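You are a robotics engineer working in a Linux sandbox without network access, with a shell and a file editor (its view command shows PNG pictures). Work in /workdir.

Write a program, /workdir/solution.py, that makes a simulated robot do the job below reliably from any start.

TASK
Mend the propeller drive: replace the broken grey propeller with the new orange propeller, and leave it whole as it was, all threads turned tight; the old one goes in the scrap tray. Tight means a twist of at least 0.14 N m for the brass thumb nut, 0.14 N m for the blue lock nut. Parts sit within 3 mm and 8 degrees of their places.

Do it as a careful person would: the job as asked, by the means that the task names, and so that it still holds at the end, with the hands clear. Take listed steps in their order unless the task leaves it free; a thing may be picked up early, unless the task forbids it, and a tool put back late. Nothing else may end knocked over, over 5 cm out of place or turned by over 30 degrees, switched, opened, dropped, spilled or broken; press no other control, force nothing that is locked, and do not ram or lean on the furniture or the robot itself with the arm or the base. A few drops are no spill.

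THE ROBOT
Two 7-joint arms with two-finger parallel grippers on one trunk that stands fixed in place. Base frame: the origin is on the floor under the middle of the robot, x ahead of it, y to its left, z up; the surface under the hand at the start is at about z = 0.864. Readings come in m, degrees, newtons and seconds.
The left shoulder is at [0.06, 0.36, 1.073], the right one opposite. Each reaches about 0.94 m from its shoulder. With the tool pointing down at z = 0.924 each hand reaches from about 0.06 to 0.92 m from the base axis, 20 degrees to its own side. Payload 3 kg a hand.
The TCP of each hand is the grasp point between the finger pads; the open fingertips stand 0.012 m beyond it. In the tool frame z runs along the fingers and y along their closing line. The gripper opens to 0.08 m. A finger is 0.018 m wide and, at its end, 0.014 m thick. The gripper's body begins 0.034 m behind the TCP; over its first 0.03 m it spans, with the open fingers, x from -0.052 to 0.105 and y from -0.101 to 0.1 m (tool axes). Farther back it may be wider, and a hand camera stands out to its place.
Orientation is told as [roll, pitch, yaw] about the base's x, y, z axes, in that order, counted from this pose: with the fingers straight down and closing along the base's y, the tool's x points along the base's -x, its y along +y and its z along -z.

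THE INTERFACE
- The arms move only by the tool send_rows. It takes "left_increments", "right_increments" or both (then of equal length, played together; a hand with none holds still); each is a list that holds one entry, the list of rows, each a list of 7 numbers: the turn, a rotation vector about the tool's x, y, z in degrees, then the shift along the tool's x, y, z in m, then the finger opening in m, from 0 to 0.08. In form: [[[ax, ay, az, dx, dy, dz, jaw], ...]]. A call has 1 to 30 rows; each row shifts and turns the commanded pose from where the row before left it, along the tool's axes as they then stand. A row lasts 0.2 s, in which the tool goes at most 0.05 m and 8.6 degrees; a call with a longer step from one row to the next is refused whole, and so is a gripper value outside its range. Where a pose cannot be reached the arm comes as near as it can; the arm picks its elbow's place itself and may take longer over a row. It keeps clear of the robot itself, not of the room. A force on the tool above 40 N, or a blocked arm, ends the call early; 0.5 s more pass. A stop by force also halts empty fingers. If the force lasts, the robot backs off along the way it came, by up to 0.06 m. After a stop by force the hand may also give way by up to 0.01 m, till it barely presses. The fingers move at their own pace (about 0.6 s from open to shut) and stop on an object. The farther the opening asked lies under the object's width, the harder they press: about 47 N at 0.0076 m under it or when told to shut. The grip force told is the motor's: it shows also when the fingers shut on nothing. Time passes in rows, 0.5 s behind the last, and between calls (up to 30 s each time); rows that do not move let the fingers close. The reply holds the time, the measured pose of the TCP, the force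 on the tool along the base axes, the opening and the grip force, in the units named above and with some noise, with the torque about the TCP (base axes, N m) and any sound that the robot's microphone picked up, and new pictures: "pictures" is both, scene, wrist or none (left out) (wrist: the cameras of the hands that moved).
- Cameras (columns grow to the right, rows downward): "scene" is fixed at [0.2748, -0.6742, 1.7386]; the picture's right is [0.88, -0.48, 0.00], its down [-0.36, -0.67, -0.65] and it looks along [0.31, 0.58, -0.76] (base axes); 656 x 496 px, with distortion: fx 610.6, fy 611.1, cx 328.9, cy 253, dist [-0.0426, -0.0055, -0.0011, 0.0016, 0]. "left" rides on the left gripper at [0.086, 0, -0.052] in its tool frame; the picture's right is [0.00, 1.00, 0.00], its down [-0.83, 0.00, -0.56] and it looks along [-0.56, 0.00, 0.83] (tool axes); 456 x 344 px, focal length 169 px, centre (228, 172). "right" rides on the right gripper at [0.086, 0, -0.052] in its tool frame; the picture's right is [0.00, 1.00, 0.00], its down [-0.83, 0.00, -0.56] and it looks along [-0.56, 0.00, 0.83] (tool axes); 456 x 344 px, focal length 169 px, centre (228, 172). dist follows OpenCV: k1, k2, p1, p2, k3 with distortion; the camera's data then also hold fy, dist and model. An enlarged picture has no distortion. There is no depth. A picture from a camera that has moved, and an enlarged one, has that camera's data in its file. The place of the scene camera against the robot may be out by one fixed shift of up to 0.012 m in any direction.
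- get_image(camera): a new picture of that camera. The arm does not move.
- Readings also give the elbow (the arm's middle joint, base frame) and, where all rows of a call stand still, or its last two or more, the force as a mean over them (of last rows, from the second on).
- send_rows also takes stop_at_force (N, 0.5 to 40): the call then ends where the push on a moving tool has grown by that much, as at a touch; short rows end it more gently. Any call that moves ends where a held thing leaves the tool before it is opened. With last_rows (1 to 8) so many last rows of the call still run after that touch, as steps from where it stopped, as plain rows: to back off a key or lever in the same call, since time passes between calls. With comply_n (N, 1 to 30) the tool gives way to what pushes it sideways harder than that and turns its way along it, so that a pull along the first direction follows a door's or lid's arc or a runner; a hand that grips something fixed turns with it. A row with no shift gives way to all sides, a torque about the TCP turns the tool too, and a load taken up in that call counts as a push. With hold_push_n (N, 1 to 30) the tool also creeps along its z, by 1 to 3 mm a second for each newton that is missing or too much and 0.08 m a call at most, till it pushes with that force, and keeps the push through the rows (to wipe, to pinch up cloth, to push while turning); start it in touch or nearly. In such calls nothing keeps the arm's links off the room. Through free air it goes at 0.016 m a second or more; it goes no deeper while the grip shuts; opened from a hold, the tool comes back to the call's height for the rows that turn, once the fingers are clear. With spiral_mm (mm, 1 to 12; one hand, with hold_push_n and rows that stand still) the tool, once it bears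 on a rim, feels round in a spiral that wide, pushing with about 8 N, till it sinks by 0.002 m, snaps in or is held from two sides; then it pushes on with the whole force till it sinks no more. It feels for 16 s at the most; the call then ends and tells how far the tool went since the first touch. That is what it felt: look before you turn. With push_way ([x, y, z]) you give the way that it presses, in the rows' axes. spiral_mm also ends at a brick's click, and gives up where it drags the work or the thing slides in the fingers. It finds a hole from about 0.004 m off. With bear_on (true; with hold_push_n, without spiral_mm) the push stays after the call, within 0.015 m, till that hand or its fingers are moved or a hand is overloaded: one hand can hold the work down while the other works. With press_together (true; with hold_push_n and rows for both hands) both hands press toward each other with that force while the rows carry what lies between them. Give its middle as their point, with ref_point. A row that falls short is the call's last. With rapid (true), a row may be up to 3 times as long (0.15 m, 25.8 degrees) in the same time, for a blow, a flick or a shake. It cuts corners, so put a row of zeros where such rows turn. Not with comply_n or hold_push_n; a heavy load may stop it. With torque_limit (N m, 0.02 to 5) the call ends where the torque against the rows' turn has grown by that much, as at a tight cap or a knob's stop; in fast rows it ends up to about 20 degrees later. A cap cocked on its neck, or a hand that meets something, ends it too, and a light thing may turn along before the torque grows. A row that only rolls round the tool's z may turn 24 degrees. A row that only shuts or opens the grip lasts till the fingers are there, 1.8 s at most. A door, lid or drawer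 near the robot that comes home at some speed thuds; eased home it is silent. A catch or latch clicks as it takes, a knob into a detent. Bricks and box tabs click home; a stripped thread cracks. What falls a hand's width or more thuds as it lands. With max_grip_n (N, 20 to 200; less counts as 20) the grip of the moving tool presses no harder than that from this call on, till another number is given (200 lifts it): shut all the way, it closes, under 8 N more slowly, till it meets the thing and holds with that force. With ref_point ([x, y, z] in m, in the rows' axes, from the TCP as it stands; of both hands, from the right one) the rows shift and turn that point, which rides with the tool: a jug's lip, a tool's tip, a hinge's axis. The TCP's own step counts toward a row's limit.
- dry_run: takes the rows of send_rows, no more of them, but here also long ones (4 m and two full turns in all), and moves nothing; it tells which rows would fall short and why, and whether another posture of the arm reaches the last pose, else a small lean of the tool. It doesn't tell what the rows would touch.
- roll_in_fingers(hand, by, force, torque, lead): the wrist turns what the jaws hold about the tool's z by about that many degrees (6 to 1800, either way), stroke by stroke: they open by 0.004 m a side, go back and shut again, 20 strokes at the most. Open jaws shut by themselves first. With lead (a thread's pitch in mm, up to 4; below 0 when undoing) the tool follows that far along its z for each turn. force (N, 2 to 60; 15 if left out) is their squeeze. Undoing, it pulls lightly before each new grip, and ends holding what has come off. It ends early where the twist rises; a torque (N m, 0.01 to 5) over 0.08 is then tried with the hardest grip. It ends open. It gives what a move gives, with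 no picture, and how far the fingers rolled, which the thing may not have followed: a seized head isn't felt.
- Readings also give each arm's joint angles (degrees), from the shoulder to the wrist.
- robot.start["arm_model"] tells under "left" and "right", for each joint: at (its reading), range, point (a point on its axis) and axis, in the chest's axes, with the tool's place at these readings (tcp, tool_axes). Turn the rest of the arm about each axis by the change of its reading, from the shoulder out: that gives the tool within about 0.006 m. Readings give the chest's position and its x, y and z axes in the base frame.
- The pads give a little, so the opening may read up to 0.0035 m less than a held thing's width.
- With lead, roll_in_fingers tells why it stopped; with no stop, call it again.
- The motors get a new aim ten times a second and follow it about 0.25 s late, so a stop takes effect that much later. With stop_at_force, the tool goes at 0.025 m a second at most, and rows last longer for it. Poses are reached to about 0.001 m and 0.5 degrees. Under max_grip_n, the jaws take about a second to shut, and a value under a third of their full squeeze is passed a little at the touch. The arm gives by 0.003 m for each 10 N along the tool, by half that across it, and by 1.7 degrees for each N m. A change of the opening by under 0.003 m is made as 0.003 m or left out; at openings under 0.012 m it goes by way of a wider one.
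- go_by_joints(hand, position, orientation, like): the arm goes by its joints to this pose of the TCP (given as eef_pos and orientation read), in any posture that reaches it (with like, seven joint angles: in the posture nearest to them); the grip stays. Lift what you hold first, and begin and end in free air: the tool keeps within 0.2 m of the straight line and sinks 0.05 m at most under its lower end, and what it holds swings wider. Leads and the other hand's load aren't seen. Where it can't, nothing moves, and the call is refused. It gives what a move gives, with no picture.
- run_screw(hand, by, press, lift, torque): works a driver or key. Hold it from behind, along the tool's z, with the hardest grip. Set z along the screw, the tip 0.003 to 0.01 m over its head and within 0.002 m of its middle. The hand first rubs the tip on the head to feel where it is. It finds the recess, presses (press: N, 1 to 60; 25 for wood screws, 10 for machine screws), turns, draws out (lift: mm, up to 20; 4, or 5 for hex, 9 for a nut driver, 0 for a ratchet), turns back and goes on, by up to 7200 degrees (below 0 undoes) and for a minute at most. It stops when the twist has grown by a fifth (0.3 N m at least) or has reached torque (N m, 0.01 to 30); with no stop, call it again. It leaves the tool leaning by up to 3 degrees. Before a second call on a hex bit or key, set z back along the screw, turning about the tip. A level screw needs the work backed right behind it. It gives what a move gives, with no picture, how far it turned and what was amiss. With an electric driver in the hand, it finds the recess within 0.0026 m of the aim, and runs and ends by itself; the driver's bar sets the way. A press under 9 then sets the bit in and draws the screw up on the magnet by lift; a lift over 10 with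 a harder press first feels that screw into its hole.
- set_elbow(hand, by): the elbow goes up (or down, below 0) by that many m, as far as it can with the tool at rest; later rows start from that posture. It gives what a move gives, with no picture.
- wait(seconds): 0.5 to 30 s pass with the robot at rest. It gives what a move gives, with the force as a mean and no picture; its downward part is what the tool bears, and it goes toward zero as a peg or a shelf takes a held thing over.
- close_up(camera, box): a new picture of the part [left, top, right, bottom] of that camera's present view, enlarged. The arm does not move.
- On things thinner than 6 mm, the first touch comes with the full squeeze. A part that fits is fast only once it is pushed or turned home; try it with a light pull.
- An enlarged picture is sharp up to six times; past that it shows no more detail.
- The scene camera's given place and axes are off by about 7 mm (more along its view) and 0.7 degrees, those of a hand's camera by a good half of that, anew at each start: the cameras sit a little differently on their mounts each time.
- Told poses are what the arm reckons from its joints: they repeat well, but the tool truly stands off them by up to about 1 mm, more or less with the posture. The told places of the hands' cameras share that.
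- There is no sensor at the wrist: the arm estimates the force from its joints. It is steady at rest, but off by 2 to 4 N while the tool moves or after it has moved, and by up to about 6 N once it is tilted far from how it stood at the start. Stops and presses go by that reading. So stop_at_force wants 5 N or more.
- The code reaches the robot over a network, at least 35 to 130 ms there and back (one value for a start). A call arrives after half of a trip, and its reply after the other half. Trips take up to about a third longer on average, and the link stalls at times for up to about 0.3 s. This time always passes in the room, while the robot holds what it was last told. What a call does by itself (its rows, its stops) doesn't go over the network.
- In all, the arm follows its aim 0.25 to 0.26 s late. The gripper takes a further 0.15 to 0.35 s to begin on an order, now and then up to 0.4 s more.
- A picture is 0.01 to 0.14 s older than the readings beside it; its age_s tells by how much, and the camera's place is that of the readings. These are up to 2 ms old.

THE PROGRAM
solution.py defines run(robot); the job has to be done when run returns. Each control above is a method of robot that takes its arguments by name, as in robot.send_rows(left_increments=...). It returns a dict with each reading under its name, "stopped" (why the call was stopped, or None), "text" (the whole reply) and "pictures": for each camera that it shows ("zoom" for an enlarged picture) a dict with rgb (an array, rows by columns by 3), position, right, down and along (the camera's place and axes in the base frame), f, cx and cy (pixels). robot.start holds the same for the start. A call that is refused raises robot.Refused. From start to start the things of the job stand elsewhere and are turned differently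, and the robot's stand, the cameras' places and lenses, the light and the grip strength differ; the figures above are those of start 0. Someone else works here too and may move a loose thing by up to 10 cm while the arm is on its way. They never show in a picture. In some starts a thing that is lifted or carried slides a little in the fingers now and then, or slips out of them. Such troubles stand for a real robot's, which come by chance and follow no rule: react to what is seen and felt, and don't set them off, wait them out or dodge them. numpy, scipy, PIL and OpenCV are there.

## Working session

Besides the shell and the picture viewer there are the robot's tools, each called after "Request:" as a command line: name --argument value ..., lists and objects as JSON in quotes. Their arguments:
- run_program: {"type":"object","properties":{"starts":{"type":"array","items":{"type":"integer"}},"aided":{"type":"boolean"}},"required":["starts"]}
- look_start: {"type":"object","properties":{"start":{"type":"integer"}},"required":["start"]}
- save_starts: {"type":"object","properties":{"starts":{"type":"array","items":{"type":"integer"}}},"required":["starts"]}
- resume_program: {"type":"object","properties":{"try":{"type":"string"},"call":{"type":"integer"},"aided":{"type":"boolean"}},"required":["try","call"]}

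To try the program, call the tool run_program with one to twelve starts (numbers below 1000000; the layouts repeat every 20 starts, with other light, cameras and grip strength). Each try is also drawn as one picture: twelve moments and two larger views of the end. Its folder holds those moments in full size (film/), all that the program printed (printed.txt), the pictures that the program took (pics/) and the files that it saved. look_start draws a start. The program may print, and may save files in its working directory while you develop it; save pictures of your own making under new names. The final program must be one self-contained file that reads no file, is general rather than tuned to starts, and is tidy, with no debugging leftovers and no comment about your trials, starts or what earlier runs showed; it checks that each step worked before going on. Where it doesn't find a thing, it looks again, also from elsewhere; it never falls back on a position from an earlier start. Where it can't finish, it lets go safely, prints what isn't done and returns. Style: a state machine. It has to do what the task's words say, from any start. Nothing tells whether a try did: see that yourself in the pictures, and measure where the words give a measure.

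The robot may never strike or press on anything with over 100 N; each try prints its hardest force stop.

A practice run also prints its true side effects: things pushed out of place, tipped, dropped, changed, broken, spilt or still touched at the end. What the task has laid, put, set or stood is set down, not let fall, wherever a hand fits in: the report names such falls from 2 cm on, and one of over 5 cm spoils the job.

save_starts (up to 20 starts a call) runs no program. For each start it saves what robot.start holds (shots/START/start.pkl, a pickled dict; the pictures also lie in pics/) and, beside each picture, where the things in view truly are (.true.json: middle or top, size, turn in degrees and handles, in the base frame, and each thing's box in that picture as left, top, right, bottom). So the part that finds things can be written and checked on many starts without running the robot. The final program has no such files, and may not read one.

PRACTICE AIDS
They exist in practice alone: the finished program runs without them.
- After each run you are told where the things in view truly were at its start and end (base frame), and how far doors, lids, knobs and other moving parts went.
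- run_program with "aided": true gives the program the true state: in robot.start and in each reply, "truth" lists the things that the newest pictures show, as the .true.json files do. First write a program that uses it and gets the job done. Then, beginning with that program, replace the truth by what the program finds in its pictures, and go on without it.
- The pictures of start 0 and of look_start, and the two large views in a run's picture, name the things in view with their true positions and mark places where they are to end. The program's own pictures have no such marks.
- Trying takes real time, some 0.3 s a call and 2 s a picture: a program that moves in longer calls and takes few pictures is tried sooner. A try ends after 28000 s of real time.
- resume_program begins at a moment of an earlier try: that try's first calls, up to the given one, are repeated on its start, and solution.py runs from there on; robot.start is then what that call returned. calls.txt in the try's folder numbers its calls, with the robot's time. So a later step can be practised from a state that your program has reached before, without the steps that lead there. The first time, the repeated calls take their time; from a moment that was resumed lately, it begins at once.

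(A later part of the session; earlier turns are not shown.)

```bash
cd /workdir && cut -c1-260 runs/016_start2/log.txt | head -330
```

```text
STATE survey None call 0
  #1 t1 send l n2 p[0.5195, 0.2602, 1.224] o[0.1, 0.1, 0.0] F[-0.2, -0.2, 0.7] w0.0801 g0 J10  
        TRUE new [0.63, -0.28, 0.89] -90.0 0
        TRUE cone [0.675, 0.02, 1.013] -90.0 0
        TRUE old [0.675, 0.038, 0.982] -90.0 0
        TRUE tray [0.645, 0.36, 0.875] -90.0 0
  #2 t2 send r n3 p[0.52, -0.2605, 1.2242] o[0.1, 0.0, -0.1] F[-0.9, -0.8, -1.6] w0.0801 g0 J11  
        TRUE leaf [0.795, -0.328, 0.997] -90.0 0
  #3 get_image left p001_survey
  #4 get_image right p002_survey
     LOCATE DRIVE_SHAPE [0.6747 0.0225 0.976 ] ang 0.0 col 0.65 edge 0.62
     LOCATE TRAY_SHAPE [0.65   0.3566 0.864 ] ang 90.0 col 0.97 edge 0.61
     LOCATE TRAY_SHAPE [ 0.8256 -0.1331  0.864 ] ang 15.5 col 0.48 edge 0.30
     LOCATE NEW_SHAPE [0.5022 0.4619 0.884 ] ang 71.3 col 0.39 edge 0.14
     LOCATE NEW_SHAPE [ 0.6264 -0.2809  0.884 ] ang 90.2 col 0.67 edge 0.42
STATE measure None call 4
  #5 t8 send r n9 p[0.6742, 0.0232, 1.1071] o[-0.1, 0.0, -0.1] F[-1.8, -0.2, -0.9] w0.0801 g0 J36  
  #6 close_up right p003_measure
     LOCATE CONE_SHAPE [0.6689 0.0176 0.9764] ang 0.0 col 0.71 edge 0.94
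  #7 t10 send r n8 p[0.6745, 0.0226, 1.1064] o[0.0, 0.4, -179.7] F[-1.1, -0.3, -1.6] w0.0801 g0 J-137  
  #8 t11 send r n1 p[0.6749, 0.0224, 1.1065] o[0.0, 0.4, -179.7] F[-1.3, -0.5, -1.1] w0.0801 g0 J-137  
  #9 close_up right p004_measure
     LOCATE CONE_SHAPE [0.6777 0.0214 0.9769] ang 0.0 col 0.39 edge 0.91
  #10 t12 send r n1 p[0.6751, 0.0222, 1.1063] o[0.0, 0.3, -179.8] F[-1.5, -0.5, -1.4] w0.0801 g0 J-137  
  #11 t14 send r n8 p[0.6743, 0.0223, 1.1057] o[0.2, -0.1, -0.5] F[-0.9, 1.7, -1.1] w0.0801 g0 J36  
  #12 t17 send r n11 p[0.5003, -0.3407, 1.2238] o[0.2, -0.1, 0.1] F[-0.7, -0.2, -1.0] w0.0801 g0 J2  
  #13 t19 send l n8 p[0.6753, 0.0221, 1.1069] o[0.1, 0.1, 0.1] F[-0.1, 0.0, 0.6] w0.0801 g0 J33  
  #14 close_up left p005_measure
     LOCATE CONE_SHAPE [0.682  0.019  0.9684] ang 0.0 col 0.69 edge 0.95
  #15 t22 send l n8 p[0.6751, 0.0223, 1.1068] o[0.0, 0.4, 179.7] F[0.8, -0.9, 1.1] w0.0801 g0 J-141  
  #16 t22 send l n1 p[0.6753, 0.0226, 1.1067] o[0.1, 0.3, -179.8] F[0.9, -0.7, 0.7] w0.0801 g0 J-140  
  #17 close_up left p006_measure
     LOCATE CONE_SHAPE [0.6697 0.0211 0.9707] ang 0.0 col 0.34 edge 0.96
  #18 t25 send l n8 p[0.6751, 0.0222, 1.1073] o[-0.1, -0.3, 0.6] F[-0.7, 1.4, 0.3] w0.0801 g0 J34  
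  #19 close_up left p007_measure
     LOCATE OLD_SHAPE [0.6762 0.0223 0.976 ] ang 89.2 col 0.99 edge 0.79
STATE next_step None call 19
STATE take_off spinner cone call 19
  #20 t26 send l n4 p[0.6751, 0.0225, 1.1068] o[0.0, -0.1, -91.3] F[-0.6, 1.3, 0.1] w0.0801 g0 J-55  
  #21 t27 send l n1 p[0.6766, 0.0208, 1.1064] o[0.0, -0.2, -90.8] F[1.5, -0.7, 1.0] w0.0801 g0 J-55  
  #22 t28 send l n1 p[0.6766, 0.0206, 1.1066] o[0.0, -0.2, -90.7] F[1.6, -0.7, 0.9] w0.0801 g0 J-55  
  #23 t29 send l n5 p[0.6762, 0.0199, 1.0244] o[0.1, -0.2, -90.7] F[-1.2, 0.0, 1.1] w0.0801 g0 J-54  
  #24 t31 send l n9 p[0.6768, 0.02, 1.016] o[0.0, -0.2, -90.7] F[-1.0, 0.1, 1.4] w0.0801 g0 J-53 {'stop_at_force': 5} ['stopped in row 8 (left hand): TOUCH']
     TOP spinner cone 1.0500 seated None shaft [0.6758 0.0201 0.976 ]
  #25 t33 send l n1 p[0.6753, 0.0199, 1.0159] o[-0.3, -0.1, -90.8] F[-4.1, -0.2, 0.4] w0.0543 g34 J-54 {'max_grip_n': 200} 
  #26 t35 send l n8 p[0.676, 0.0202, 1.031] o[-0.3, -0.2, -90.8] F[-0.2, 0.7, 0.5] w0.0543 g33 J-54  ['heard: pop']
        TRUE cone [0.676, 0.02, 1.028] -90.0 0
  #27 t37 send l n5 p[0.6761, 0.02, 1.0773] o[-0.3, -0.1, -90.8] F[0.3, 1.0, 0.9] w0.0543 g34 J-54  
        TRUE cone [0.676, 0.02, 1.074] -90.0 0
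STATE park spinner cone call 27
  #28 t41 send l n16 p[0.6644, 0.6196, 1.082] o[0.1, 0.1, -89.8] F[-0.2, 0.2, 1.9] w0.0543 g34 J-111  
        TRUE cone [0.665, 0.62, 1.079] -89.0 0
  #29 get_image left p008_park_spinner
  #30 t42 send l n4 p[0.665, 0.6205, 0.926] o[0.2, 0.2, -89.8] F[-1.0, 0.7, 0.3] w0.0543 g34 J-110  
        TRUE cone [0.665, 0.62, 0.923] -89.0 1
  #31 t45 send l n16 p[0.665, 0.6204, 0.9041] o[0.0, 0.1, -89.8] F[0.6, -0.8, 1.5] w0.0543 g34 J-110 {'stop_at_force': 5} ['stopped in row 14 (left hand): TOUCH']
        TRUE cone [0.665, 0.62, 0.901] -89.0 0
  #32 t46 send l n1 p[0.665, 0.6204, 0.9041] o[0.0, 0.1, -89.8] F[0.7, -0.6, 1.2] w0.0801 g0 J-110  
  #33 t48 send l n3 p[0.6654, 0.6199, 0.9684] o[0.0, 0.1, -89.8] F[-0.5, -1.1, 0.0] w0.0801 g0 J-110  
  #34 close_up left p009_park_spinner
     LOCATE CONE_SHAPE [0.6649 0.6207 0.8642] ang 0.0 col 0.75 edge 0.95
     SLOT 90.5 0.60
STATE next_step spinner cone call 34
STATE take_off blue lock nut call 34
  #35 t49 send l n5 p[0.6646, 0.6203, 1.0807] o[0.0, 0.1, -89.8] F[0.4, 0.7, 0.7] w0.0801 g0 J-111  
  #36 t53 send l n16 p[0.675, 0.0206, 1.0807] o[-0.1, 0.2, -90.6] F[0.8, -0.3, 2.1] w0.0156 g0 J-55  
  #37 t54 send l n1 p[0.6753, 0.0199, 1.0814] o[0.0, 0.0, -90.7] F[-0.3, -1.2, 1.5] w0.0156 g0 J-55  
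  #38 t55 send l n3 p[0.6754, 0.0198, 1.0361] o[0.0, 0.1, -90.7] F[0.6, 0.3, 1.0] w0.0156 g0 J-54  
  #39 t57 send l n9 p[0.6754, 0.02, 1.028] o[0.0, 0.0, -90.7] F[0.1, -0.5, 1.0] w0.0156 g0 J-54 {'stop_at_force': 5} ['stopped in row 7 (left hand): TOUCH']
     TOP blue lock nut 1.0160 seated None shaft [0.6758 0.0201 0.976 ]
  #40 t58 send l n1 p[0.6753, 0.0199, 1.028] o[0.0, 0.0, -90.7] F[-0.2, -0.5, 0.9] w0.0156 g0 J-54  
  #41 t59 send l n1 p[0.6752, 0.0199, 1.0314] o[0.0, 0.0, -91.2] F[0.3, -0.3, 0.4] w0.0396 g0 J-55  
  #42 t60 send l n1 p[0.6752, 0.0199, 1.0314] o[0.0, 0.0, -91.2] F[0.3, -0.3, 0.4] w0.0396 g0 J-55  
  #43 t61 send l n2 p[0.6756, 0.0203, 1.0185] o[0.0, 0.1, -91.2] F[-0.2, -0.8, 1.5] w0.0396 g0 J-55  
  #44 t62 send l n1 p[0.6752, 0.0203, 1.0186] o[-0.1, 0.0, -91.2] F[-0.5, -0.3, 1.8] w0.0231 g29 J-55 {'max_grip_n': 30} 
  #45 t63 send l n1 p[0.6752, 0.0203, 1.0186] o[-0.1, 0.1, -91.2] F[-0.1, -0.3, 1.9] w0.0402 g0 J-55  
  #46 t65 send l n4 p[0.6751, 0.0201, 1.0184] o[-0.3, -0.1, -0.9] F[-0.1, -0.1, 1.4] w0.0402 g0 J31  
  #47 t66 send l n1 p[0.675, 0.0201, 1.0183] o[-0.3, -0.1, -1.0] F[-0.3, 0.4, 0.9] w0.0402 g0 J31  
  #48 t67 send l n1 p[0.675, 0.0204, 1.0183] o[-0.2, -0.1, -1.0] F[0.0, 0.2, 0.6] w0.0231 g29 J31 {'max_grip_n': 30} 
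  #49 t68 send l n1 p[0.675, 0.0204, 1.0183] o[-0.2, -0.1, -1.0] F[0.0, 0.3, 0.6] w0.0402 g0 J31  
  #50 t69 send l n1 p[0.6751, 0.0206, 1.0308] o[-0.2, -0.1, -1.0] F[-0.1, -0.2, 0.7] w0.0402 g0 J31  
  #51 t70 send l n1 p[0.6751, 0.0206, 1.031] o[-0.2, -0.1, -1.0] F[-0.1, -0.3, 1.2] w0.0402 g0 J31  
  #52 t70 send l n2 p[0.6754, 0.0203, 1.0184] o[-0.2, -0.1, -1.0] F[0.3, -1.5, -0.5] w0.0402 g0 J31  
  #53 t73 send l n10 p[0.6754, 0.0206, 1.018] o[0.2, 0.2, 141.5] F[0.2, -0.8, 0.1] w0.0402 g0 J-176  
  #54 t74 send l n1 p[0.6751, 0.0203, 1.0186] o[0.3, 0.2, 142.0] F[0.1, -0.5, 0.2] w0.0402 g0 J-175  
  #55 t75 send l n1 p[0.6752, 0.0204, 1.0186] o[0.3, 0.2, 142.0] F[0.4, 0.0, 0.4] w0.0228 g34 J-175 {'max_grip_n': 200} 
  #56 t78 send l n12 p[0.6753, 0.0204, 1.0197] o[-0.2, 0.0, 70.0] F[0.8, 3.5, 0.7] w0.0228 g34 J98  
  #57 t79 send l n2 p[0.6753, 0.0204, 1.0197] o[-0.2, 0.0, 70.0] F[2.5, 2.5, -3.6] w0.0228 g34 J98  
  #58 t83 send l n14 p[0.6749, 0.0202, 1.0199] o[-0.2, 0.3, 141.8] F[-0.6, 0.3, 0.8] w0.0309 g0 J-175  
  #59 t83 send l n1 p[0.6748, 0.0201, 1.0195] o[0.3, 0.3, 142.0] F[0.1, 0.8, 1.0] w0.0309 g0 J-175  
  #60 t84 send l n1 p[0.675, 0.0203, 1.0196] o[0.2, 0.3, 142.0] F[1.2, 1.6, 1.0] w0.0231 g34 J-175 {'max_grip_n': 200} 
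  #61 t88 send l n12 p[0.6753, 0.0205, 1.0205] o[-0.2, 0.0, 69.9] F[0.3, 0.7, 0.7] w0.0231 g33 J98  
  #62 t88 send l n2 p[0.6753, 0.0205, 1.0205] o[-0.1, 0.0, 69.9] F[0.0, 0.1, -5.7] w0.0231 g34 J98  
  #63 t92 send l n14 p[0.6746, 0.0207, 1.0205] o[-0.1, 0.2, 141.4] F[0.7, -0.6, 1.3] w0.0309 g0 J-175  
  #64 t93 send l n1 p[0.6743, 0.0202, 1.0208] o[0.0, 0.2, 141.9] F[1.0, 0.0, 0.8] w0.0309 g0 J-175  
  #65 t94 send l n1 p[0.6746, 0.0206, 1.0208] o[-0.1, 0.2, 141.9] F[1.7, 1.3, 1.2] w0.0225 g34 J-175 {'max_grip_n': 200} 
  #66 t97 send l n12 p[0.6753, 0.0207, 1.0219] o[-0.2, 0.0, 70.3] F[0.9, 2.1, 1.6] w0.0225 g34 J99  
  #67 t98 send l n2 p[0.6753, 0.0207, 1.0219] o[-0.1, 0.0, 70.3] F[2.5, 1.8, -3.0] w0.0225 g34 J99  
  #68 t102 send l n14 p[0.6747, 0.0202, 1.0223] o[0.0, 0.2, 141.6] F[-1.1, -0.4, 0.4] w0.0306 g0 J-175  
  #69 t102 send l n1 p[0.6749, 0.0201, 1.022] o[0.0, 0.2, 142.0] F[-0.2, -1.4, -0.1] w0.0306 g0 J-175  
  #70 t103 send l n1 p[0.675, 0.0203, 1.022] o[0.0, 0.2, 142.0] F[0.0, -0.9, -0.1] w0.0231 g34 J-175 {'max_grip_n': 200} 
  #71 t106 send l n12 p[0.6755, 0.0206, 1.0231] o[-0.2, -0.1, 70.1] F[2.2, 1.0, 1.2] w0.0231 g34 J98  
  #72 t107 send l n2 p[0.6755, 0.0206, 1.0231] o[-0.2, -0.1, 70.0] F[3.2, 0.5, -3.3] w0.0231 g34 J98  
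  #73 t111 send l n14 p[0.6756, 0.021, 1.0227] o[0.2, 0.3, 141.5] F[-0.5, -0.2, 0.2] w0.0309 g0 J-176  
  #74 t112 send l n1 p[0.6752, 0.0206, 1.0229] o[0.2, 0.3, 141.9] F[-0.5, 0.0, 0.6] w0.0309 g0 J-175  
  #75 t113 send l n1 p[0.6752, 0.0205, 1.0229] o[0.2, 0.3, 142.0] F[-1.0, -0.3, 0.8] w0.0228 g34 J-175 {'max_grip_n': 200} 
  #76 t116 send l n12 p[0.6751, 0.0204, 1.0242] o[0.0, 0.1, 70.0] F[0.5, 0.9, 1.3] w0.0225 g34 J98  
  #77 t117 send l n2 p[0.6751, 0.0204, 1.0242] o[-0.1, 0.1, 69.9] F[0.3, 0.7, -5.1] w0.0225 g33 J98  
  #78 t120 send l n14 p[0.6748, 0.0211, 1.0243] o[0.1, 0.3, 141.6] F[-1.3, -0.9, -0.4] w0.0306 g0 J-175  
  #79 t121 send l n1 p[0.6745, 0.0206, 1.0245] o[0.2, 0.3, 142.1] F[-1.8, 0.1, 0.3] w0.0306 g0 J-175  
  #80 t122 send l n1 p[0.6747, 0.0208, 1.0245] o[0.2, 0.3, 142.1] F[-0.7, 0.5, 1.2] w0.0228 g35 J-175 {'max_grip_n': 200} 
  #81 t125 send l n12 p[0.6757, 0.0208, 1.0257] o[-0.1, 0.0, 70.0] F[1.1, 1.8, 0.9] w0.0228 g34 J98  
  #82 t126 send l n2 p[0.6757, 0.0208, 1.0258] o[-0.1, -0.1, 70.1] F[2.6, 1.1, -3.3] w0.0228 g34 J98  
  #83 t130 send l n14 p[0.6746, 0.0202, 1.0258] o[0.0, 0.2, 141.6] F[-1.7, -0.3, 0.3] w0.0309 g0 J-175  
  #84 t131 send l n1 p[0.6745, 0.0201, 1.0257] o[0.0, 0.2, 142.0] F[-0.5, -0.5, 0.7] w0.0309 g0 J-175  
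  #85 t132 send l n1 p[0.6747, 0.0204, 1.0258] o[0.0, 0.2, 142.0] F[0.4, 0.1, 0.6] w0.0228 g34 J-175 {'max_grip_n': 200} 
  #86 t135 send l n12 p[0.6754, 0.0206, 1.027] o[-0.1, 0.2, 70.1] F[1.1, 3.3, 1.5] w0.0228 g34 J98  
  #87 t136 send l n2 p[0.6754, 0.0206, 1.027] o[-0.2, 0.2, 70.0] F[2.5, 2.9, -2.8] w0.0228 g34 J98  
  #88 t140 send l n14 p[0.6743, 0.0203, 1.027] o[-0.1, 0.2, 141.5] F[-0.2, 0.2, 0.4] w0.0309 g0 J-175  
  #89 t140 send l n1 p[0.6745, 0.0206, 1.0265] o[0.0, 0.1, 142.0] F[-0.9, 0.5, -0.1] w0.0309 g0 J-175  
  #90 t141 send l n1 p[0.6746, 0.0207, 1.0265] o[0.0, 0.2, 141.9] F[-0.5, 0.8, 0.1] w0.0225 g34 J-175 {'max_grip_n': 200} 
  #91 t144 send l n12 p[0.675, 0.0207, 1.0277] o[-0.2, 0.2, 70.1] F[0.5, 2.4, 0.4] w0.0225 g34 J98  
  #92 t145 send l n2 p[0.6748, 0.0205, 1.0304] o[-0.2, 0.0, 70.1] F[1.2, 2.1, 1.5] w0.0225 g34 J99  
  #93 t147 send l n3 p[0.6755, 0.02, 1.0312] o[-0.1, -0.2, -1.2] F[1.4, -0.4, 0.2] w0.0225 g34 J30  
  #94 t148 send l n3 p[0.6745, 0.0202, 1.045] o[-0.1, -0.2, -0.9] F[-0.4, -0.2, -0.2] w0.0225 g34 J30  
  #95 t148 send l n1 p[0.6747, 0.0202, 1.0528] o[-0.1, -0.1, -0.9] F[-0.5, 0.2, 0.7] w0.0225 g34 J30  
STATE park blue lock nut call 95
  #96 t150 send l n2 p[0.6742, 0.0206, 1.0836] o[-0.1, -0.2, -0.9] F[0.1, -0.3, 0.9] w0.0225 g34 J30  
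  #97 t152 send l n8 p[0.7764, 0.2839, 1.0831] o[-0.3, 0.0, -0.2] F[0.1, -0.2, 0.1] w0.0225 g34 J6  
  #98 get_image left p010_park_blue
        TRUE blue [0.776, 0.283, 1.073] -18.0 1
  #99 t153 send l n5 p[0.7762, 0.2839, 0.902] o[-0.2, -0.2, -0.1] F[0.0, -0.3, 0.9] w0.0225 g35 J7  
        TRUE blue [0.775, 0.283, 0.892] -18.0 0
  #100 t157 send l n16 p[0.7769, 0.2836, 0.8794] o[-0.2, -0.1, -0.1] F[-0.6, 0.0, 0.3] w0.0225 g34 J7 {'stop_at_force': 5} ['stopped in row 14 (left hand): TOUCH']
        TRUE blue [0.776, 0.283, 0.87] -18.0 1
  #101 t158 send l n1 p[0.7769, 0.2837, 0.8793] o[-0.2, -0.1, -0.1] F[-0.6, 0.1, 0.1] w0.0396 g0 J7  
        TRUE blue [0.776, 0.283, 0.869] -18.0 0
  #102 t159 send l n4 p[0.7763, 0.2837, 0.9686] o[-0.2, -0.1, -0.1] F[0.9, -0.7, 0.6] w0.0396 g0 J7  
  #103 close_up left p011_park_blue
     LOCATE ring[0.8 1.9] [0.7768 0.284  0.864 ] ang 0.0 col 0.96 edge 0.84
STATE next_step blue lock nut call 103
STATE take_off brass thumb nut call 103
  #104 t161 send l n5 p[0.7754, 0.284, 1.0813] o[-0.2, -0.1, -0.1] F[-0.6, -0.3, 0.7] w0.0396 g0 J7  
  #105 t162 send l n4 p[0.7766, 0.2836, 1.082] o[-0.2, 0.2, -91.6] F[-0.3, -0.4, 1.0] w0.0156 g0 J-81  
  #106 t164 send l n8 p[0.6748, 0.0204, 1.0814] o[-0.1, 0.3, -90.9] F[-0.1, 0.4, 0.7] w0.0156 g0 J-56  
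  #107 t165 send l n1 p[0.6748, 0.0204, 1.0813] o[-0.2, 0.1, -91.0] F[0.4, 0.0, 1.2] w0.0156 g0 J-56  
  #108 t166 send l n3 p[0.6746, 0.0205, 1.0246] o[0.2, -0.1, -90.9] F[0.9, -0.4, 1.3] w0.0156 g0 J-56  
  #109 t168 send l n8 p[0.6746, 0.0206, 1.0169] o[0.1, -0.1, -91.0] F[-0.9, 0.8, 2.5] w0.0156 g0 J-56 {'stop_at_force': 5} ['stopped in row 6 (left hand): TOUCH']
     TOP brass thumb nut 1.0049 seated None shaft [0.6752 0.0204 0.976 ]
  #110 t169 send l n1 p[0.6747, 0.0205, 1.0202] o[0.1, -0.1, -91.0] F[-0.8, -0.7, 2.3] w0.0417 g0 J-56  
  #111 t170 send l n1 p[0.6747, 0.0205, 1.0201] o[0.1, -0.1, -91.0] F[-0.9, -0.8, 2.2] w0.0417 g0 J-56  
  #112 t171 send l n2 p[0.6746, 0.0205, 1.0073] o[0.1, -0.1, -91.0] F[0.0, 0.1, 1.0] w0.0417 g0 J-56  
  #113 t173 send l n6 p[0.6751, 0.0209, 1.0067] o[0.2, 0.0, 141.6] F[0.4, -0.5, 1.0] w0.0417 g0 J-176  
  #114 t174 send l n1 p[0.6746, 0.0206, 1.0074] o[0.0, 0.1, 141.9] F[-0.2, 0.7, 1.2] w0.0417 g0 J-176  
  #115 t175 send l n1 p[0.6747, 0.0207, 1.0074] o[0.0, 0.1, 141.9] F[0.3, 1.4, 1.5] w0.0258 g34 J-176 {'max_grip_n': 200} 
  #116 t178 send l n12 p[0.6755, 0.021, 1.0084] o[-0.1, 0.0, 70.2] F[0.3, 0.8, 1.9] w0.0258 g34 J98  
  #117 t179 send l n2 p[0.6755, 0.021, 1.0084] o[-0.1, 0.0, 70.0] F[1.9, 0.5, -3.5] w0.0258 g33 J97  
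  #118 t183 send l n14 p[0.6749, 0.0206, 1.008] o[0.0, 0.2, 141.6] F[-0.6, -0.4, 1.2] w0.0339 g0 J-176  
  #119 t184 send l n1 p[0.6747, 0.0203, 1.0082] o[0.0, 0.2, 142.1] F[-0.6, -0.8, 2.0] w0.0339 g0 J-176  
  #120 t185 send l n1 p[0.675, 0.0207, 1.0082] o[0.0, 0.2, 142.1] F[0.2, -0.1, 2.0] w0.0261 g34 J-176 {'max_grip_n': 200} 
  #121 t188 send l n12 p[0.6754, 0.0206, 1.0094] o[-0.1, 0.0, 70.1] F[1.0, 1.9, 0.0] w0.0261 g34 J97  
  #122 t189 send l n2 p[0.6754, 0.0206, 1.0094] o[0.0, 0.0, 70.2] F[2.5, 1.2, -4.6] w0.0261 g34 J98  
  #123 t192 send l n14 p[0.6749, 0.0202, 1.0099] o[-0.2, 0.4, 141.5] F[0.7, -1.3, 0.2] w0.0339 g0 J-176  
  #124 t193 send l n1 p[0.6751, 0.0206, 1.0096] o[-0.2, 0.3, 142.1] F[0.8, -0.6, 1.0] w0.0339 g0 J-176  
  #125 t194 send l n1 p[0.6752, 0.0204, 1.0097] o[-0.1, -0.2, 142.1] F[0.2, -0.2, 1.0] w0.0255 g34 J-176 {'max_grip_n': 200} 
  #126 t197 send l n12 p[0.6754, 0.0205, 1.0107] o[-0.2, 0.0, 70.3] F[1.3, 0.3, 0.6] w0.0255 g33 J98  
  #127 t198 send l n2 p[0.6754, 0.0205, 1.0107] o[-0.1, 0.0, 70.2] F[1.4, -0.2, -5.6] w0.0255 g34 J98  
  #128 t202 send l n14 p[0.6742, 0.0199, 1.011] o[-0.2, 0.2, 141.5] F[0.4, 0.5, 0.8] w0.0336 g0 J-176  
  #129 t202 send l n1 p[0.6747, 0.0201, 1.0109] o[-0.2, 0.1, 142.1] F[1.0, 0.4, 1.4] w0.0336 g0 J-176  
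  #130 t204 send l n1 p[0.6748, 0.0205, 1.0108] o[-0.2, 0.1, 142.1] F[1.5, 2.2, 1.6] w0.0261 g34 J-176 {'max_grip_n': 200} 
  #131 t207 send l n12 p[0.6754, 0.0209, 1.0119] o[-0.2, -0.1, 70.5] F[4.7, -0.8, 1.3] w0.0261 g33 J98  
  #132 t208 send l n2 p[0.6754, 0.0208, 1.0119] o[-0.1, -0.1, 70.4] F[3.2, 0.4, -3.1] w0.0261 g34 J98  
  #133 t211 send l n14 p[0.6744, 0.0205, 1.0119] o[0.0, 0.2, 141.2] F[-0.1, 0.0, 1.1] w0.0339 g0 J-177  
  #134 t212 send l n1 p[0.6746, 0.0209, 1.0118] o[0.0, 0.1, 141.8] F[-0.9, -0.4, 0.6] w0.0339 g0 J-176  
  #135 t213 send l n1 p[0.6745, 0.0208, 1.0118] o[0.0, 0.1, 141.8] F[-1.4, -0.5, 0.5] w0.0258 g34 J-176 {'max_grip_n': 200} 
  #136 t216 send l n12 p[0.6754, 0.021, 1.013] o[0.0, 0.0, 70.2] F[1.7, 0.9, 0.6] w0.0255 g34 J97  
  #137 t217 send l n2 p[0.6754, 0.021, 1.013] o[0.0, 0.0, 70.2] F[3.3, 0.5, -3.5] w0.0255 g34 J97  
  #138 t221 send l n14 p[0.6743, 0.0203, 1.013] o[0.0, 0.1, 141.5] F[0.7, -0.1, 1.6] w0.0336 g0 J-177  
  #139 t222 send l n1 p[0.6745, 0.0202, 1.013] o[0.0, 0.1, 142.1] F[0.6, 0.5, 1.4] w0.0336 g0 J-176  
  #140 t223 send l n1 p[0.6747, 0.0205, 1.0131] o[-0.1, 0.1, 142.1] F[0.5, 1.5, 1.4] w0.0258 g34 J-176 {'max_grip_n': 200} 
  #141 t226 send l n12 p[0.6752, 0.0204, 1.0142] o[-0.1, -0.2, 70.1] F[2.2, 1.6, 0.1] w0.0258 g34 J97  
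  #142 t227 send l n2 p[0.6752, 0.0204, 1.0143] o[0.0, -0.2, 70.0] F[3.9, 0.7, -5.1] w0.0258 g35 J97  
  #143 t230 send l n14 p[0.6746, 0.0198, 1.0141] o[0.1, 0.2, 141.5] F[0.1, -1.1, 0.5] w0.0336 g0 J-177  
  #144 t231 send l n1 p[0.6744, 0.0199, 1.0145] o[0.0, 0.3, 142.0] F[0.2, -0.5, 0.4] w0.0336 g0 J-176  
  #145 t232 send l n1 p[0.6748, 0.0208, 1.0145] o[-0.1, 0.3, 142.1] F[1.6, 1.5, 0.3] w0.0261 g34 J-176 {'max_grip_n': 200} 
  #146 t235 send l n12 p[0.6753, 0.0206, 1.0156] o[0.0, -0.1, 70.4] F[1.3, 0.1, 1.3] w0.0261 g34 J98  
  #147 t236 send l n2 p[0.6753, 0.0206, 1.0156] o[0.0, -0.1, 70.3] F[2.3, -0.4, -3.4] w0.0261 g34 J98  
  #148 t240 send l n14 p[0.6752, 0.0203, 1.015] o[-0.1, 0.1, 141.8] F[1.1, -1.0, 1.3] w0.0339 g0 J-176  
  #149 t241 send l n1 p[0.675, 0.0199, 1.0153] o[0.0, 0.1, 142.0] F[0.3, -0.8, 1.9] w0.0339 g0 J-176  
  #150 t242 send l n1 p[0.6753, 0.0203, 1.0153] o[-0.1, 0.1, 142.1] F[1.1, 0.6, 1.7] w0.0255 g34 J-176 {'max_grip_n': 200} 
  #151 t245 send l n12 p[0.6747, 0.0204, 1.0166] o[-0.3, 0.1, 70.2] F[0.6, -0.8, 0.9] w0.0255 g34 J97  
  #152 t246 send l n2 p[0.6748, 0.0203, 1.0197] o[-0.3, 0.1, 70.0] F[0.2, -0.9, 0.4] w0.0255 g35 J97  
  #153 t247 send l n3 p[0.675, 0.0205, 1.0202] o[-0.2, -0.1, -0.8] F[1.0, 0.3, 1.4] w0.0255 g34 J30  
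  #154 t248 send l n3 p[0.6749, 0.0206, 1.0335] o[-0.2, -0.1, -0.6] F[0.5, -1.1, 0.6] w0.0255 g34 J30  
  #155 t249 send l n2 p[0.6749, 0.0206, 1.0531] o[-0.2, -0.1, -0.6] F[-1.1, 1.0, 1.4] w0.0255 g34 J30  
STATE park brass thumb nut call 155
  #156 t250 send l n2 p[0.6748, 0.0208, 1.0834] o[-0.2, 0.0, -0.6] F[-1.1, 0.2, -0.2] w0.0255 g33 J30  
  #157 t252 send l n9 p[0.7757, 0.3604, 1.0833] o[-0.1, -0.2, 0.1] F[0.1, -0.4, -0.6] w0.0255 g33 J-1  
  #158 get_image left p012_park_brass
        TRUE brass [0.776, 0.36, 1.074] -15.0 0
  #159 t254 send l n5 p[0.7759, 0.3597, 0.8994] o[0.0, -0.2, 0.1] F[0.3, 0.0, 0.6] w0.0252 g34 J-1  
        TRUE brass [0.776, 0.359, 0.888] -15.0 0
  #160 t257 send l n15 p[0.7756, 0.3595, 0.8813] o[0.0, -0.2, 0.1] F[-0.4, 0.1, 2.2] w0.0252 g34 J-1 {'stop_at_force': 5} ['stopped in row 12 (left hand): TOUCH']
        TRUE brass [0.776, 0.359, 0.87] -15.0 0
  #161 t258 send l n1 p[0.7755, 0.3595, 0.8811] o[0.0, -0.2, 0.1] F[0.6, 0.5, 1.1] w0.0423 g0 J-1  
        TRUE brass [0.776, 0.359, 0.869] -15.0 0
  #162 t260 send l n4 p[0.7757, 0.3599, 0.9686] o[0.0, -0.2, 0.1] F[-1.1, 0.2, 1.0] w0.0423 g0 J-1  
  #163 close_up left p013_park_brass
     LOCATE ring[-0.05 -0.75] [0.7766 0.3599 0.864 ] ang 0.0 col 0.95 edge 0.68
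STATE next_step brass thumb nut call 163
STATE take_off washer call 163
  #164 t261 send l n5 p[0.7764, 0.3602, 1.0813] o[0.0, -0.2, 0.1] F[0.9, 0.1, 1.4] w0.0423 g0 J-0  
  #165 t263 send l n4 p[0.7762, 0.3602, 1.0817] o[0.0, 0.1, -90.8] F[0.8, -0.1, 1.3] w0.0162 g0 J-88  
  #166 t265 send l n9 p[0.6748, 0.0203, 1.0823] o[0.0, 0.2, -90.8] F[0.1, -0.3, 1.2] w0.0162 g0 J-57  
  #167 t266 send l n1 p[0.6748, 0.0201, 1.0824] o[0.0, 0.1, -90.9] F[-0.2, 0.2, 1.6] w0.0162 g0 J-57  
  #168 t267 send l n4 p[0.6745, 0.0201, 1.015] o[0.0, 0.1, -90.9] F[0.0, 0.4, 1.7] w0.0162 g0 J-56  
  #169 t269 send l n9 p[0.6748, 0.0204, 1.0054] o[0.0, 0.1, -90.9] F[-0.4, 1.1, 2.2] w0.0162 g1 J-56 {'stop_at_force': 5} ['stopped in row 8 (left hand): TOUCH']
     TOP washer 0.9934 seated None shaft [0.6752 0.0204 0.976 ]
  #170 t271 send l n1 p[0.6746, 0.0201, 1.0083] o[0.0, 0.1, -90.9] F[-0.3, 1.9, 0.7] w0.0423 g0 J-56  
  #171 t271 send l n1 p[0.6746, 0.0202, 1.0083] o[0.0, 0.1, -90.9] F[-0.2, 1.9, 0.7] w0.0423 g0 J-56  
  #172 t272 send l n1 p[0.6746, 0.0199, 1.001] o[0.0, 0.1, -90.9] F[0.2, 0.0, 1.5] w0.0423 g0 J-56  
  #173 t274 send l n1 p[0.6746, 0.0199, 1.001] o[0.0, 0.1, -90.9] F[0.3, 0.1, 1.6] w0.0258 g34 J-56 {'max_grip_n': 200} 
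  #174 t275 send l n3 p[0.6745, 0.0201, 1.0159] o[0.0, 0.1, -90.9] F[-0.3, 0.3, 0.2] w0.0258 g34 J-56  
  #175 t276 send l n4 p[0.6743, 0.0203, 1.0512] o[0.0, 0.1, -90.9] F[-1.0, 0.2, -0.3] w0.0258 g34 J-57  
STATE park washer call 175
  #176 t277 send l n2 p[0.6746, 0.0201, 1.0818] o[0.0, 0.1, -90.9] F[-1.3, -0.5, -0.2] w0.0258 g34 J-57  
  #177 t279 send l n4 p[0.6748, 0.0204, 1.0823] o[-0.3, -0.1, -0.8] F[1.5, -0.3, 0.3] w0.0258 g34 J30  
  #178 t281 send l n11 p[0.7772, 0.4313, 1.0813] o[-0.4, 0.0, -0.3] F[-1.1, -0.4, 0.3] w0.0258 g35 J-7  
  #179 get_image left p014_park_washer
        TRUE washer [0.777, 0.431, 1.071] 1.0 0
  #180 t283 send l n5 p[0.7767, 0.4313, 0.8993] o[-0.3, -0.2, -0.3] F[0.7, -0.8, 1.3] w0.0258 g34 J-7  
        TRUE washer [0.777, 0.431, 0.889] 1.0 0
  #181 t286 send l n16 p[0.7764, 0.4314, 0.877] o[-0.3, -0.1, -0.3] F[-0.5, -0.4, 2.6] w0.0258 g34 J-7 {'stop_at_force': 5} ['stopped in row 14 (left hand): TOUCH']
        TRUE washer [0.776, 0.431, 0.867] 1.0 0
  #182 t288 send l n1 p[0.7764, 0.4314, 0.877] o[-0.3, -0.1, -0.3] F[-0.5, -0.2, 2.3] w0.0417 g0 J-7  
        TRUE washer [0.776, 0.431, 0.866] 1.0 0
  #183 t289 send l n4 p[0.7768, 0.4315, 0.9686] o[-0.3, -0.1, -0.3] F[0.1, -0.8, -0.2] w0.0417 g0 J-7  
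  #184 close_up left p015_park_washer
     LOCATE ring[0.25 0.7 ] [0.7774 0.4316 0.864 ] ang 0.0 col 0.90 edge 0.88
STATE next_step washer call 184
STATE take_off old propeller call 184
  #185 t290 send l n5 p[0.7766, 0.4319, 1.0822] o[0.0, 0.1, -0.3] F[-0.1, -1.2, 0.2] w0.0417 g0 J-7  
  #186 t292 send l n4 p[0.7769, 0.4318, 1.0823] o[-0.1, 0.0, -90.8] F[-0.5, -0.9, 2.5] w0.0159 g0 J-94  
  #187 t296 send l n11 p[0.6756, 0.0216, 1.0822] o[-0.1, 0.0, -90.7] F[-0.5, -0.3, 0.7] w0.0159 g0 J-57  
  #188 t297 send l n1 p[0.6756, 0.02, 1.0827] o[-0.1, 0.0, -90.7] F[-1.1, 0.1, 1.7] w0.0159 g0 J-57  
  #189 t298 send l n4 p[0.6758, 0.021, 1.0088] o[-0.1, 0.1, -90.7] F[-0.2, -0.5, 0.7] w0.0159 g0 J-56  
  #190 t300 send l n8 p[0.6754, 0.0201, 1.0004] o[-0.1, 0.0, -90.7] F[0.0, 1.5, 1.8] w0.0159 g0 J-56 {'stop_at_force': 5} ['stopped in row 7 (left hand): TOUCH']
     TOP old propeller 0.9884 seated None shaft [0.6752 0.0204 0.976 ]
  #191 t302 send l n1 p[0.6753, 0.0202, 1.0033] o[-0.1, 0.0, -90.7] F[-0.5, 0.5, 1.1] w0.0417 g0 J-56  
  #192 t302 send l n1 p[0.6753, 0.0202, 1.0033] o[-0.1, 0.0, -90.7] F[-0.4, 0.7, 1.2] w0.0417 g0 J-56  
  #193 t304 send l n2 p[0.6755, 0.0201, 0.9903] o[-0.1, 0.0, -90.7] F[0.7, -0.8, 1.1] w0.0417 g0 J-56  
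  #194 t305 send l n1 p[0.6756, 0.0202, 0.9902] o[-0.1, 0.0, -90.7] F[0.7, -0.7, 1.1] w0.0285 g34 J-56 {'max_grip_n': 200} 
  #195 t306 send l n3 p[0.6752, 0.0203, 1.004] o[-0.1, 0.1, -90.7] F[0.3, 0.9, 0.6] w0.0285 g34 J-56  
        TRUE old [0.675, 0.038, 0.996] -90.0 0
  #196 t308 send l n5 p[0.6751, 0.0205, 1.0515] o[-0.1, 0.0, -90.7] F[-0.7, 0.8, 0.4] w0.0285 g34 J-56  
        TRUE old [0.675, 0.039, 1.043] -90.0 0
STATE scrap old propeller call 196
  #197 t309 send l n2 p[0.6751, 0.0203, 1.0816] o[-0.1, 0.0, -90.7] F[-0.1, -0.9, 0.9] w0.0285 g34 J-57  
        TRUE old [0.675, 0.038, 1.073] -90.0 0
  #198 t310 send l n4 p[0.6753, 0.0201, 1.0821] o[0.1, -0.1, -0.4] F[0.2, -0.2, 1.6] w0.0285 g34 J30  
        TRUE old [0.657, 0.02, 1.074] 0.0 0
  #199 t313 send l n9 p[0.6503, 0.357, 1.0817] o[-0.1, 0.1, -0.1] F[-0.7, -0.7, 1.6] w0.0285 g34 J-0  
        TRUE old [0.632, 0.356, 1.074] 1.0 0
  #200 get_image left p016_scrap_old
        TRUE old [0.632, 0.357, 1.073] 1.0 0
     LOCATE TRAY_SHAPE [0.6466 0.3622 0.864 ] ang 88.9 col 0.91 edge 0.55
  #201 t315 send l n4 p[0.6501, 0.3572, 1.0816] o[0.0, -0.1, -90.8] F[0.1, 0.9, 0.7] w0.0285 g34 J-90  
        TRUE old [0.65, 0.375, 1.073] -90.0 0
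  #202 t315 send l n1 p[0.6463, 0.3443, 1.082] o[0.1, -0.1, -90.8] F[-0.1, -0.1, -0.2] w0.0285 g34 J-89  
        TRUE old [0.646, 0.362, 1.074] -90.0 0
  #203 t317 send l n4 p[0.646, 0.3446, 0.9539] o[0.0, -0.1, -91.3] F[0.2, -1.0, 0.9] w0.0285 g34 J-90  
        TRUE old [0.646, 0.363, 0.945] -91.0 0
  #204 get_image left p017_scrap_old
        TRUE old [0.646, 0.363, 0.946] -91.0 0
     LOCATE TRAY_SHAPE [0.6433 0.3503 0.864 ] ang 88.6 col 0.78 edge 0.43
  #205 t318 send l n3 p[0.6462, 0.3446, 0.9117] o[-0.1, -0.1, -91.3] F[0.3, -0.3, 0.7] w0.0285 g34 J-89  
        TRUE old [0.646, 0.363, 0.903] -91.0 0
  #206 t322 send l n19 p[0.6467, 0.3447, 0.8822] o[-0.1, -0.1, -91.3] F[-1.7, 1.2, 1.9] w0.0285 g34 J-89 {'stop_at_force': 5} ['stopped in row 17 (left hand): TOUCH']
        TRUE old [0.647, 0.363, 0.874] -91.0 0
  #207 t323 send l n1 p[0.6466, 0.3448, 0.8821] o[-0.1, -0.1, -91.3] F[-1.8, 1.3, 1.4] w0.0414 g0 J-89  
  #208 t324 send l n4 p[0.6459, 0.3449, 0.9536] o[-0.1, -0.1, -91.3] F[0.0, -0.1, 0.2] w0.0414 g0 J-89  
STATE next_step old propeller call 208
  #209 t326 send l n6 p[0.646, 0.3441, 1.1028] o[-0.1, -0.1, -91.3] F[-1.0, 0.5, 0.1] w0.0414 g0 J-90  
  #210 t327 send l n4 p[0.6463, 0.3437, 1.1028] o[-0.1, -0.2, 0.5] F[0.4, 0.3, -0.1] w0.0414 g0 J2  
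  #211 t329 send l n5 p[0.5004, 0.3405, 1.2233] o[-0.1, -0.3, -0.1] F[0.8, -0.6, 0.4] w0.0414 g0 J2  
  #212 t330 send r n4 p[0.4999, -0.3403, 1.2237] o[0.1, 0.1, 89.8] F[-0.9, 0.2, -0.4] w0.0801 g0 J-84  
  #213 t333 send r n11 p[0.6729, 0.02, 1.0817] o[0.2, 0.2, 89.4] F[-1.4, 0.1, -1.2] w0.0801 g0 J-56  
  #214 t335 send r n3 p[0.6726, 0.0196, 1.0297] o[0.1, 0.1, 89.4] F[-0.6, 0.0, -1.5] w0.0216 g0 J-56  
  #215 t336 send r n1 p[0.6726, 0.0196, 1.0298] o[0.1, 0.1, 89.4] F[-0.6, 0.1, -1.4] w0.0216 g0 J-56  
  #216 t337 send r n2 p[0.6726, 0.0196, 1.0167] o[0.1, 0.2, 89.4] F[-0.4, 0.9, -0.9] w0.0216 g0 J-56  
  #217 t338 send r n1 p[0.6753, 0.0194, 1.0165] o[-0.1, 0.1, 89.3] F[9.7, 5.4, -1.8] w0.0075 g29 J-56 {'max_grip_n': 30} 
  #218 t340 send r n1 p[0.6754, 0.0194, 1.0165] o[0.0, 0.1, 89.3] F[-0.6, 0.8, -1.7] w0.0216 g0 J-56  
  #219 t341 send r n4 p[0.6728, 0.0194, 1.0159] o[0.0, 0.1, -0.9] F[-1.9, 0.7, -2.4] w0.0216 g0 J30  
  #220 t342 send r n1 p[0.675, 0.0191, 1.0164] o[0.0, 0.0, -0.7] F[-1.8, 0.6, -1.7] w0.0216 g0 J30  
  #221 t344 send r n1 p[0.6751, 0.0197, 1.0162] o[0.0, 0.0, -0.6] F[-2.1, 1.0, -1.7] w0.0075 g30 J30 {'max_grip_n': 30} 
  #222 t344 send r n1 p[0.6744, 0.0189, 1.0161] o[0.0, 0.0, -0.6] F[-2.0, 0.6, -1.8] w0.0225 g0 J30  
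STATE pick_up new propeller call 222
  #223 t346 send r n3 p[0.6747, 0.0191, 1.0823] o[0.0, 0.0, -0.7] F[-1.6, -0.2, -1.9] w0.0225 g0 J30  
  #224 t347 send r n4 p[0.6747, 0.0191, 1.0825] o[0.0, -0.2, 90.5] F[-1.6, -0.5, -2.0] w0.0444 g0 J-57  
  #225 t350 send r n8 p[0.6266, -0.2802, 1.0822] o[0.0, -0.1, 90.2] F[-1.7, -0.2, -2.3] w0.0444 g0 J-82  
  #226 t352 send r n4 p[0.6261, -0.281, 1.082] o[0.0, -0.2, -0.1] F[0.5, -1.8, -2.1] w0.0444 g0 J8  
  #227 t353 send r n2 p[0.626, -0.2809, 1.0139] o[0.0, -0.1, 0.0] F[-0.7, -0.6, -0.6] w0.0444 g0 J7  
  #228 close_up right p018_pick_up_new
     LOCATE NEW_SHAPE [ 0.6308 -0.2806  0.8823] ang 90.0 col 0.81 edge 0.65
  #229 t356 send r n8 p[0.6257, -0.2806, 1.0138] o[0.1, 0.1, -179.8] F[-1.3, -0.3, -0.4] w0.0444 g0 J-172  
  #230 t357 send r n1 p[0.6257, -0.2807, 1.0138] o[0.2, 0.1, 180.0] F[-1.3, -0.4, -0.3] w0.0444 g0 J-171  
  #231 close_up right p019_pick_up_new
     LOCATE NEW_SHAPE [ 0.627  -0.2806  0.8823] ang 90.1 col 0.54 edge 0.66
  #232 t360 send r n4 p[0.6264, -0.2812, 1.0141] o[0.2, 0.0, 89.7] F[-1.3, 0.4, -0.5] w0.0444 g0 J-82  
  #233 t361 send r n2 p[0.6288, -0.2809, 0.9872] o[0.2, 0.0, 90.1] F[-0.9, -0.2, -1.2] w0.0444 g0 J-82  
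  #234 close_up right p020_pick_up_new
     LOCATE NEW_SHAPE [ 0.6301 -0.286   0.8823] ang 90.9 col 0.63 edge 0.36
  #235 t362 send r n2 p[0.629, -0.2812, 1.0121] o[0.2, 0.0, 90.1] F[-1.6, 0.5, -1.9] w0.0444 g0 J-82  
  #236 t363 send r n4 p[0.6287, -0.2812, 1.012] o[0.2, -0.1, -0.4] F[-1.5, 0.3, -2.3] w0.0444 g0 J8  
  #237 t364 send r n1 p[0.6303, -0.2865, 1.0122] o[0.2, -0.1, 0.2] F[-1.2, 0.6, -1.7] w0.0444 g0 J6  
  #238 close_up right p021_pick_up_new
     LOCATE NEW_SHAPE [ 0.6316 -0.2806  0.8806] ang 89.9 col 0.89 edge 0.65
  #239 t368 send r n8 p[0.63, -0.286, 1.0122] o[0.0, 0.0, -179.5] F[-1.0, 0.0, -1.5] w0.0444 g0 J-172  
  #240 t368 send r n1 p[0.6301, -0.2859, 1.0121] o[-0.1, -0.1, 179.9] F[-1.0, 0.1, -1.3] w0.0444 g0 J-172  
  #241 close_up right p022_pick_up_new
     LOCATE NEW_SHAPE [ 0.6284 -0.2807  0.8857] ang 90.0 col 0.66 edge 0.65
  #242 t371 send r n4 p[0.63, -0.2867, 1.012] o[0.0, -0.4, 89.6] F[-0.8, 0.2, -1.1] w0.0444 g0 J-83  
  #243 t372 send r n1 p[0.6296, -0.2806, 0.9887] o[-0.1, -0.3, 90.1] F[-1.6, -0.5, -2.5] w0.0444 g0 J-83  
  #244 close_up right p023_pick_up_new
     LOCATE NEW_SHAPE [ 0.6289 -0.2791  0.8832] ang 90.7 col 0.59 edge 0.60
  #245 t373 send r n1 p[0.6288, -0.2809, 0.988] o[-4.9, 0.0, 89.7] F[-1.1, 0.3, -2.2] w0.0486 g0 J-81  
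  #246 t377 send r n18 p[0.6297, -0.2807, 0.8985] o[-4.9, 0.0, 89.7] F[-1.7, -1.2, -0.4] w0.0486 g0 J-81 {'stop_at_force': 5} 
  #247 t379 send r n1 p[0.6297, -0.2807, 0.8984] o[-4.9, 0.0, 89.7] F[-1.6, -1.3, -0.2] w0.0288 g34 J-81 {'max_grip_n': 200} 
        TRUE new [0.63, -0.28, 0.89] -90.0 1
  #248 t380 send r n4 p[0.6294, -0.2807, 0.9231] o[-4.9, 0.0, 89.7] F[-1.4, -2.9, -1.7] w0.0288 g34 J-81  
```

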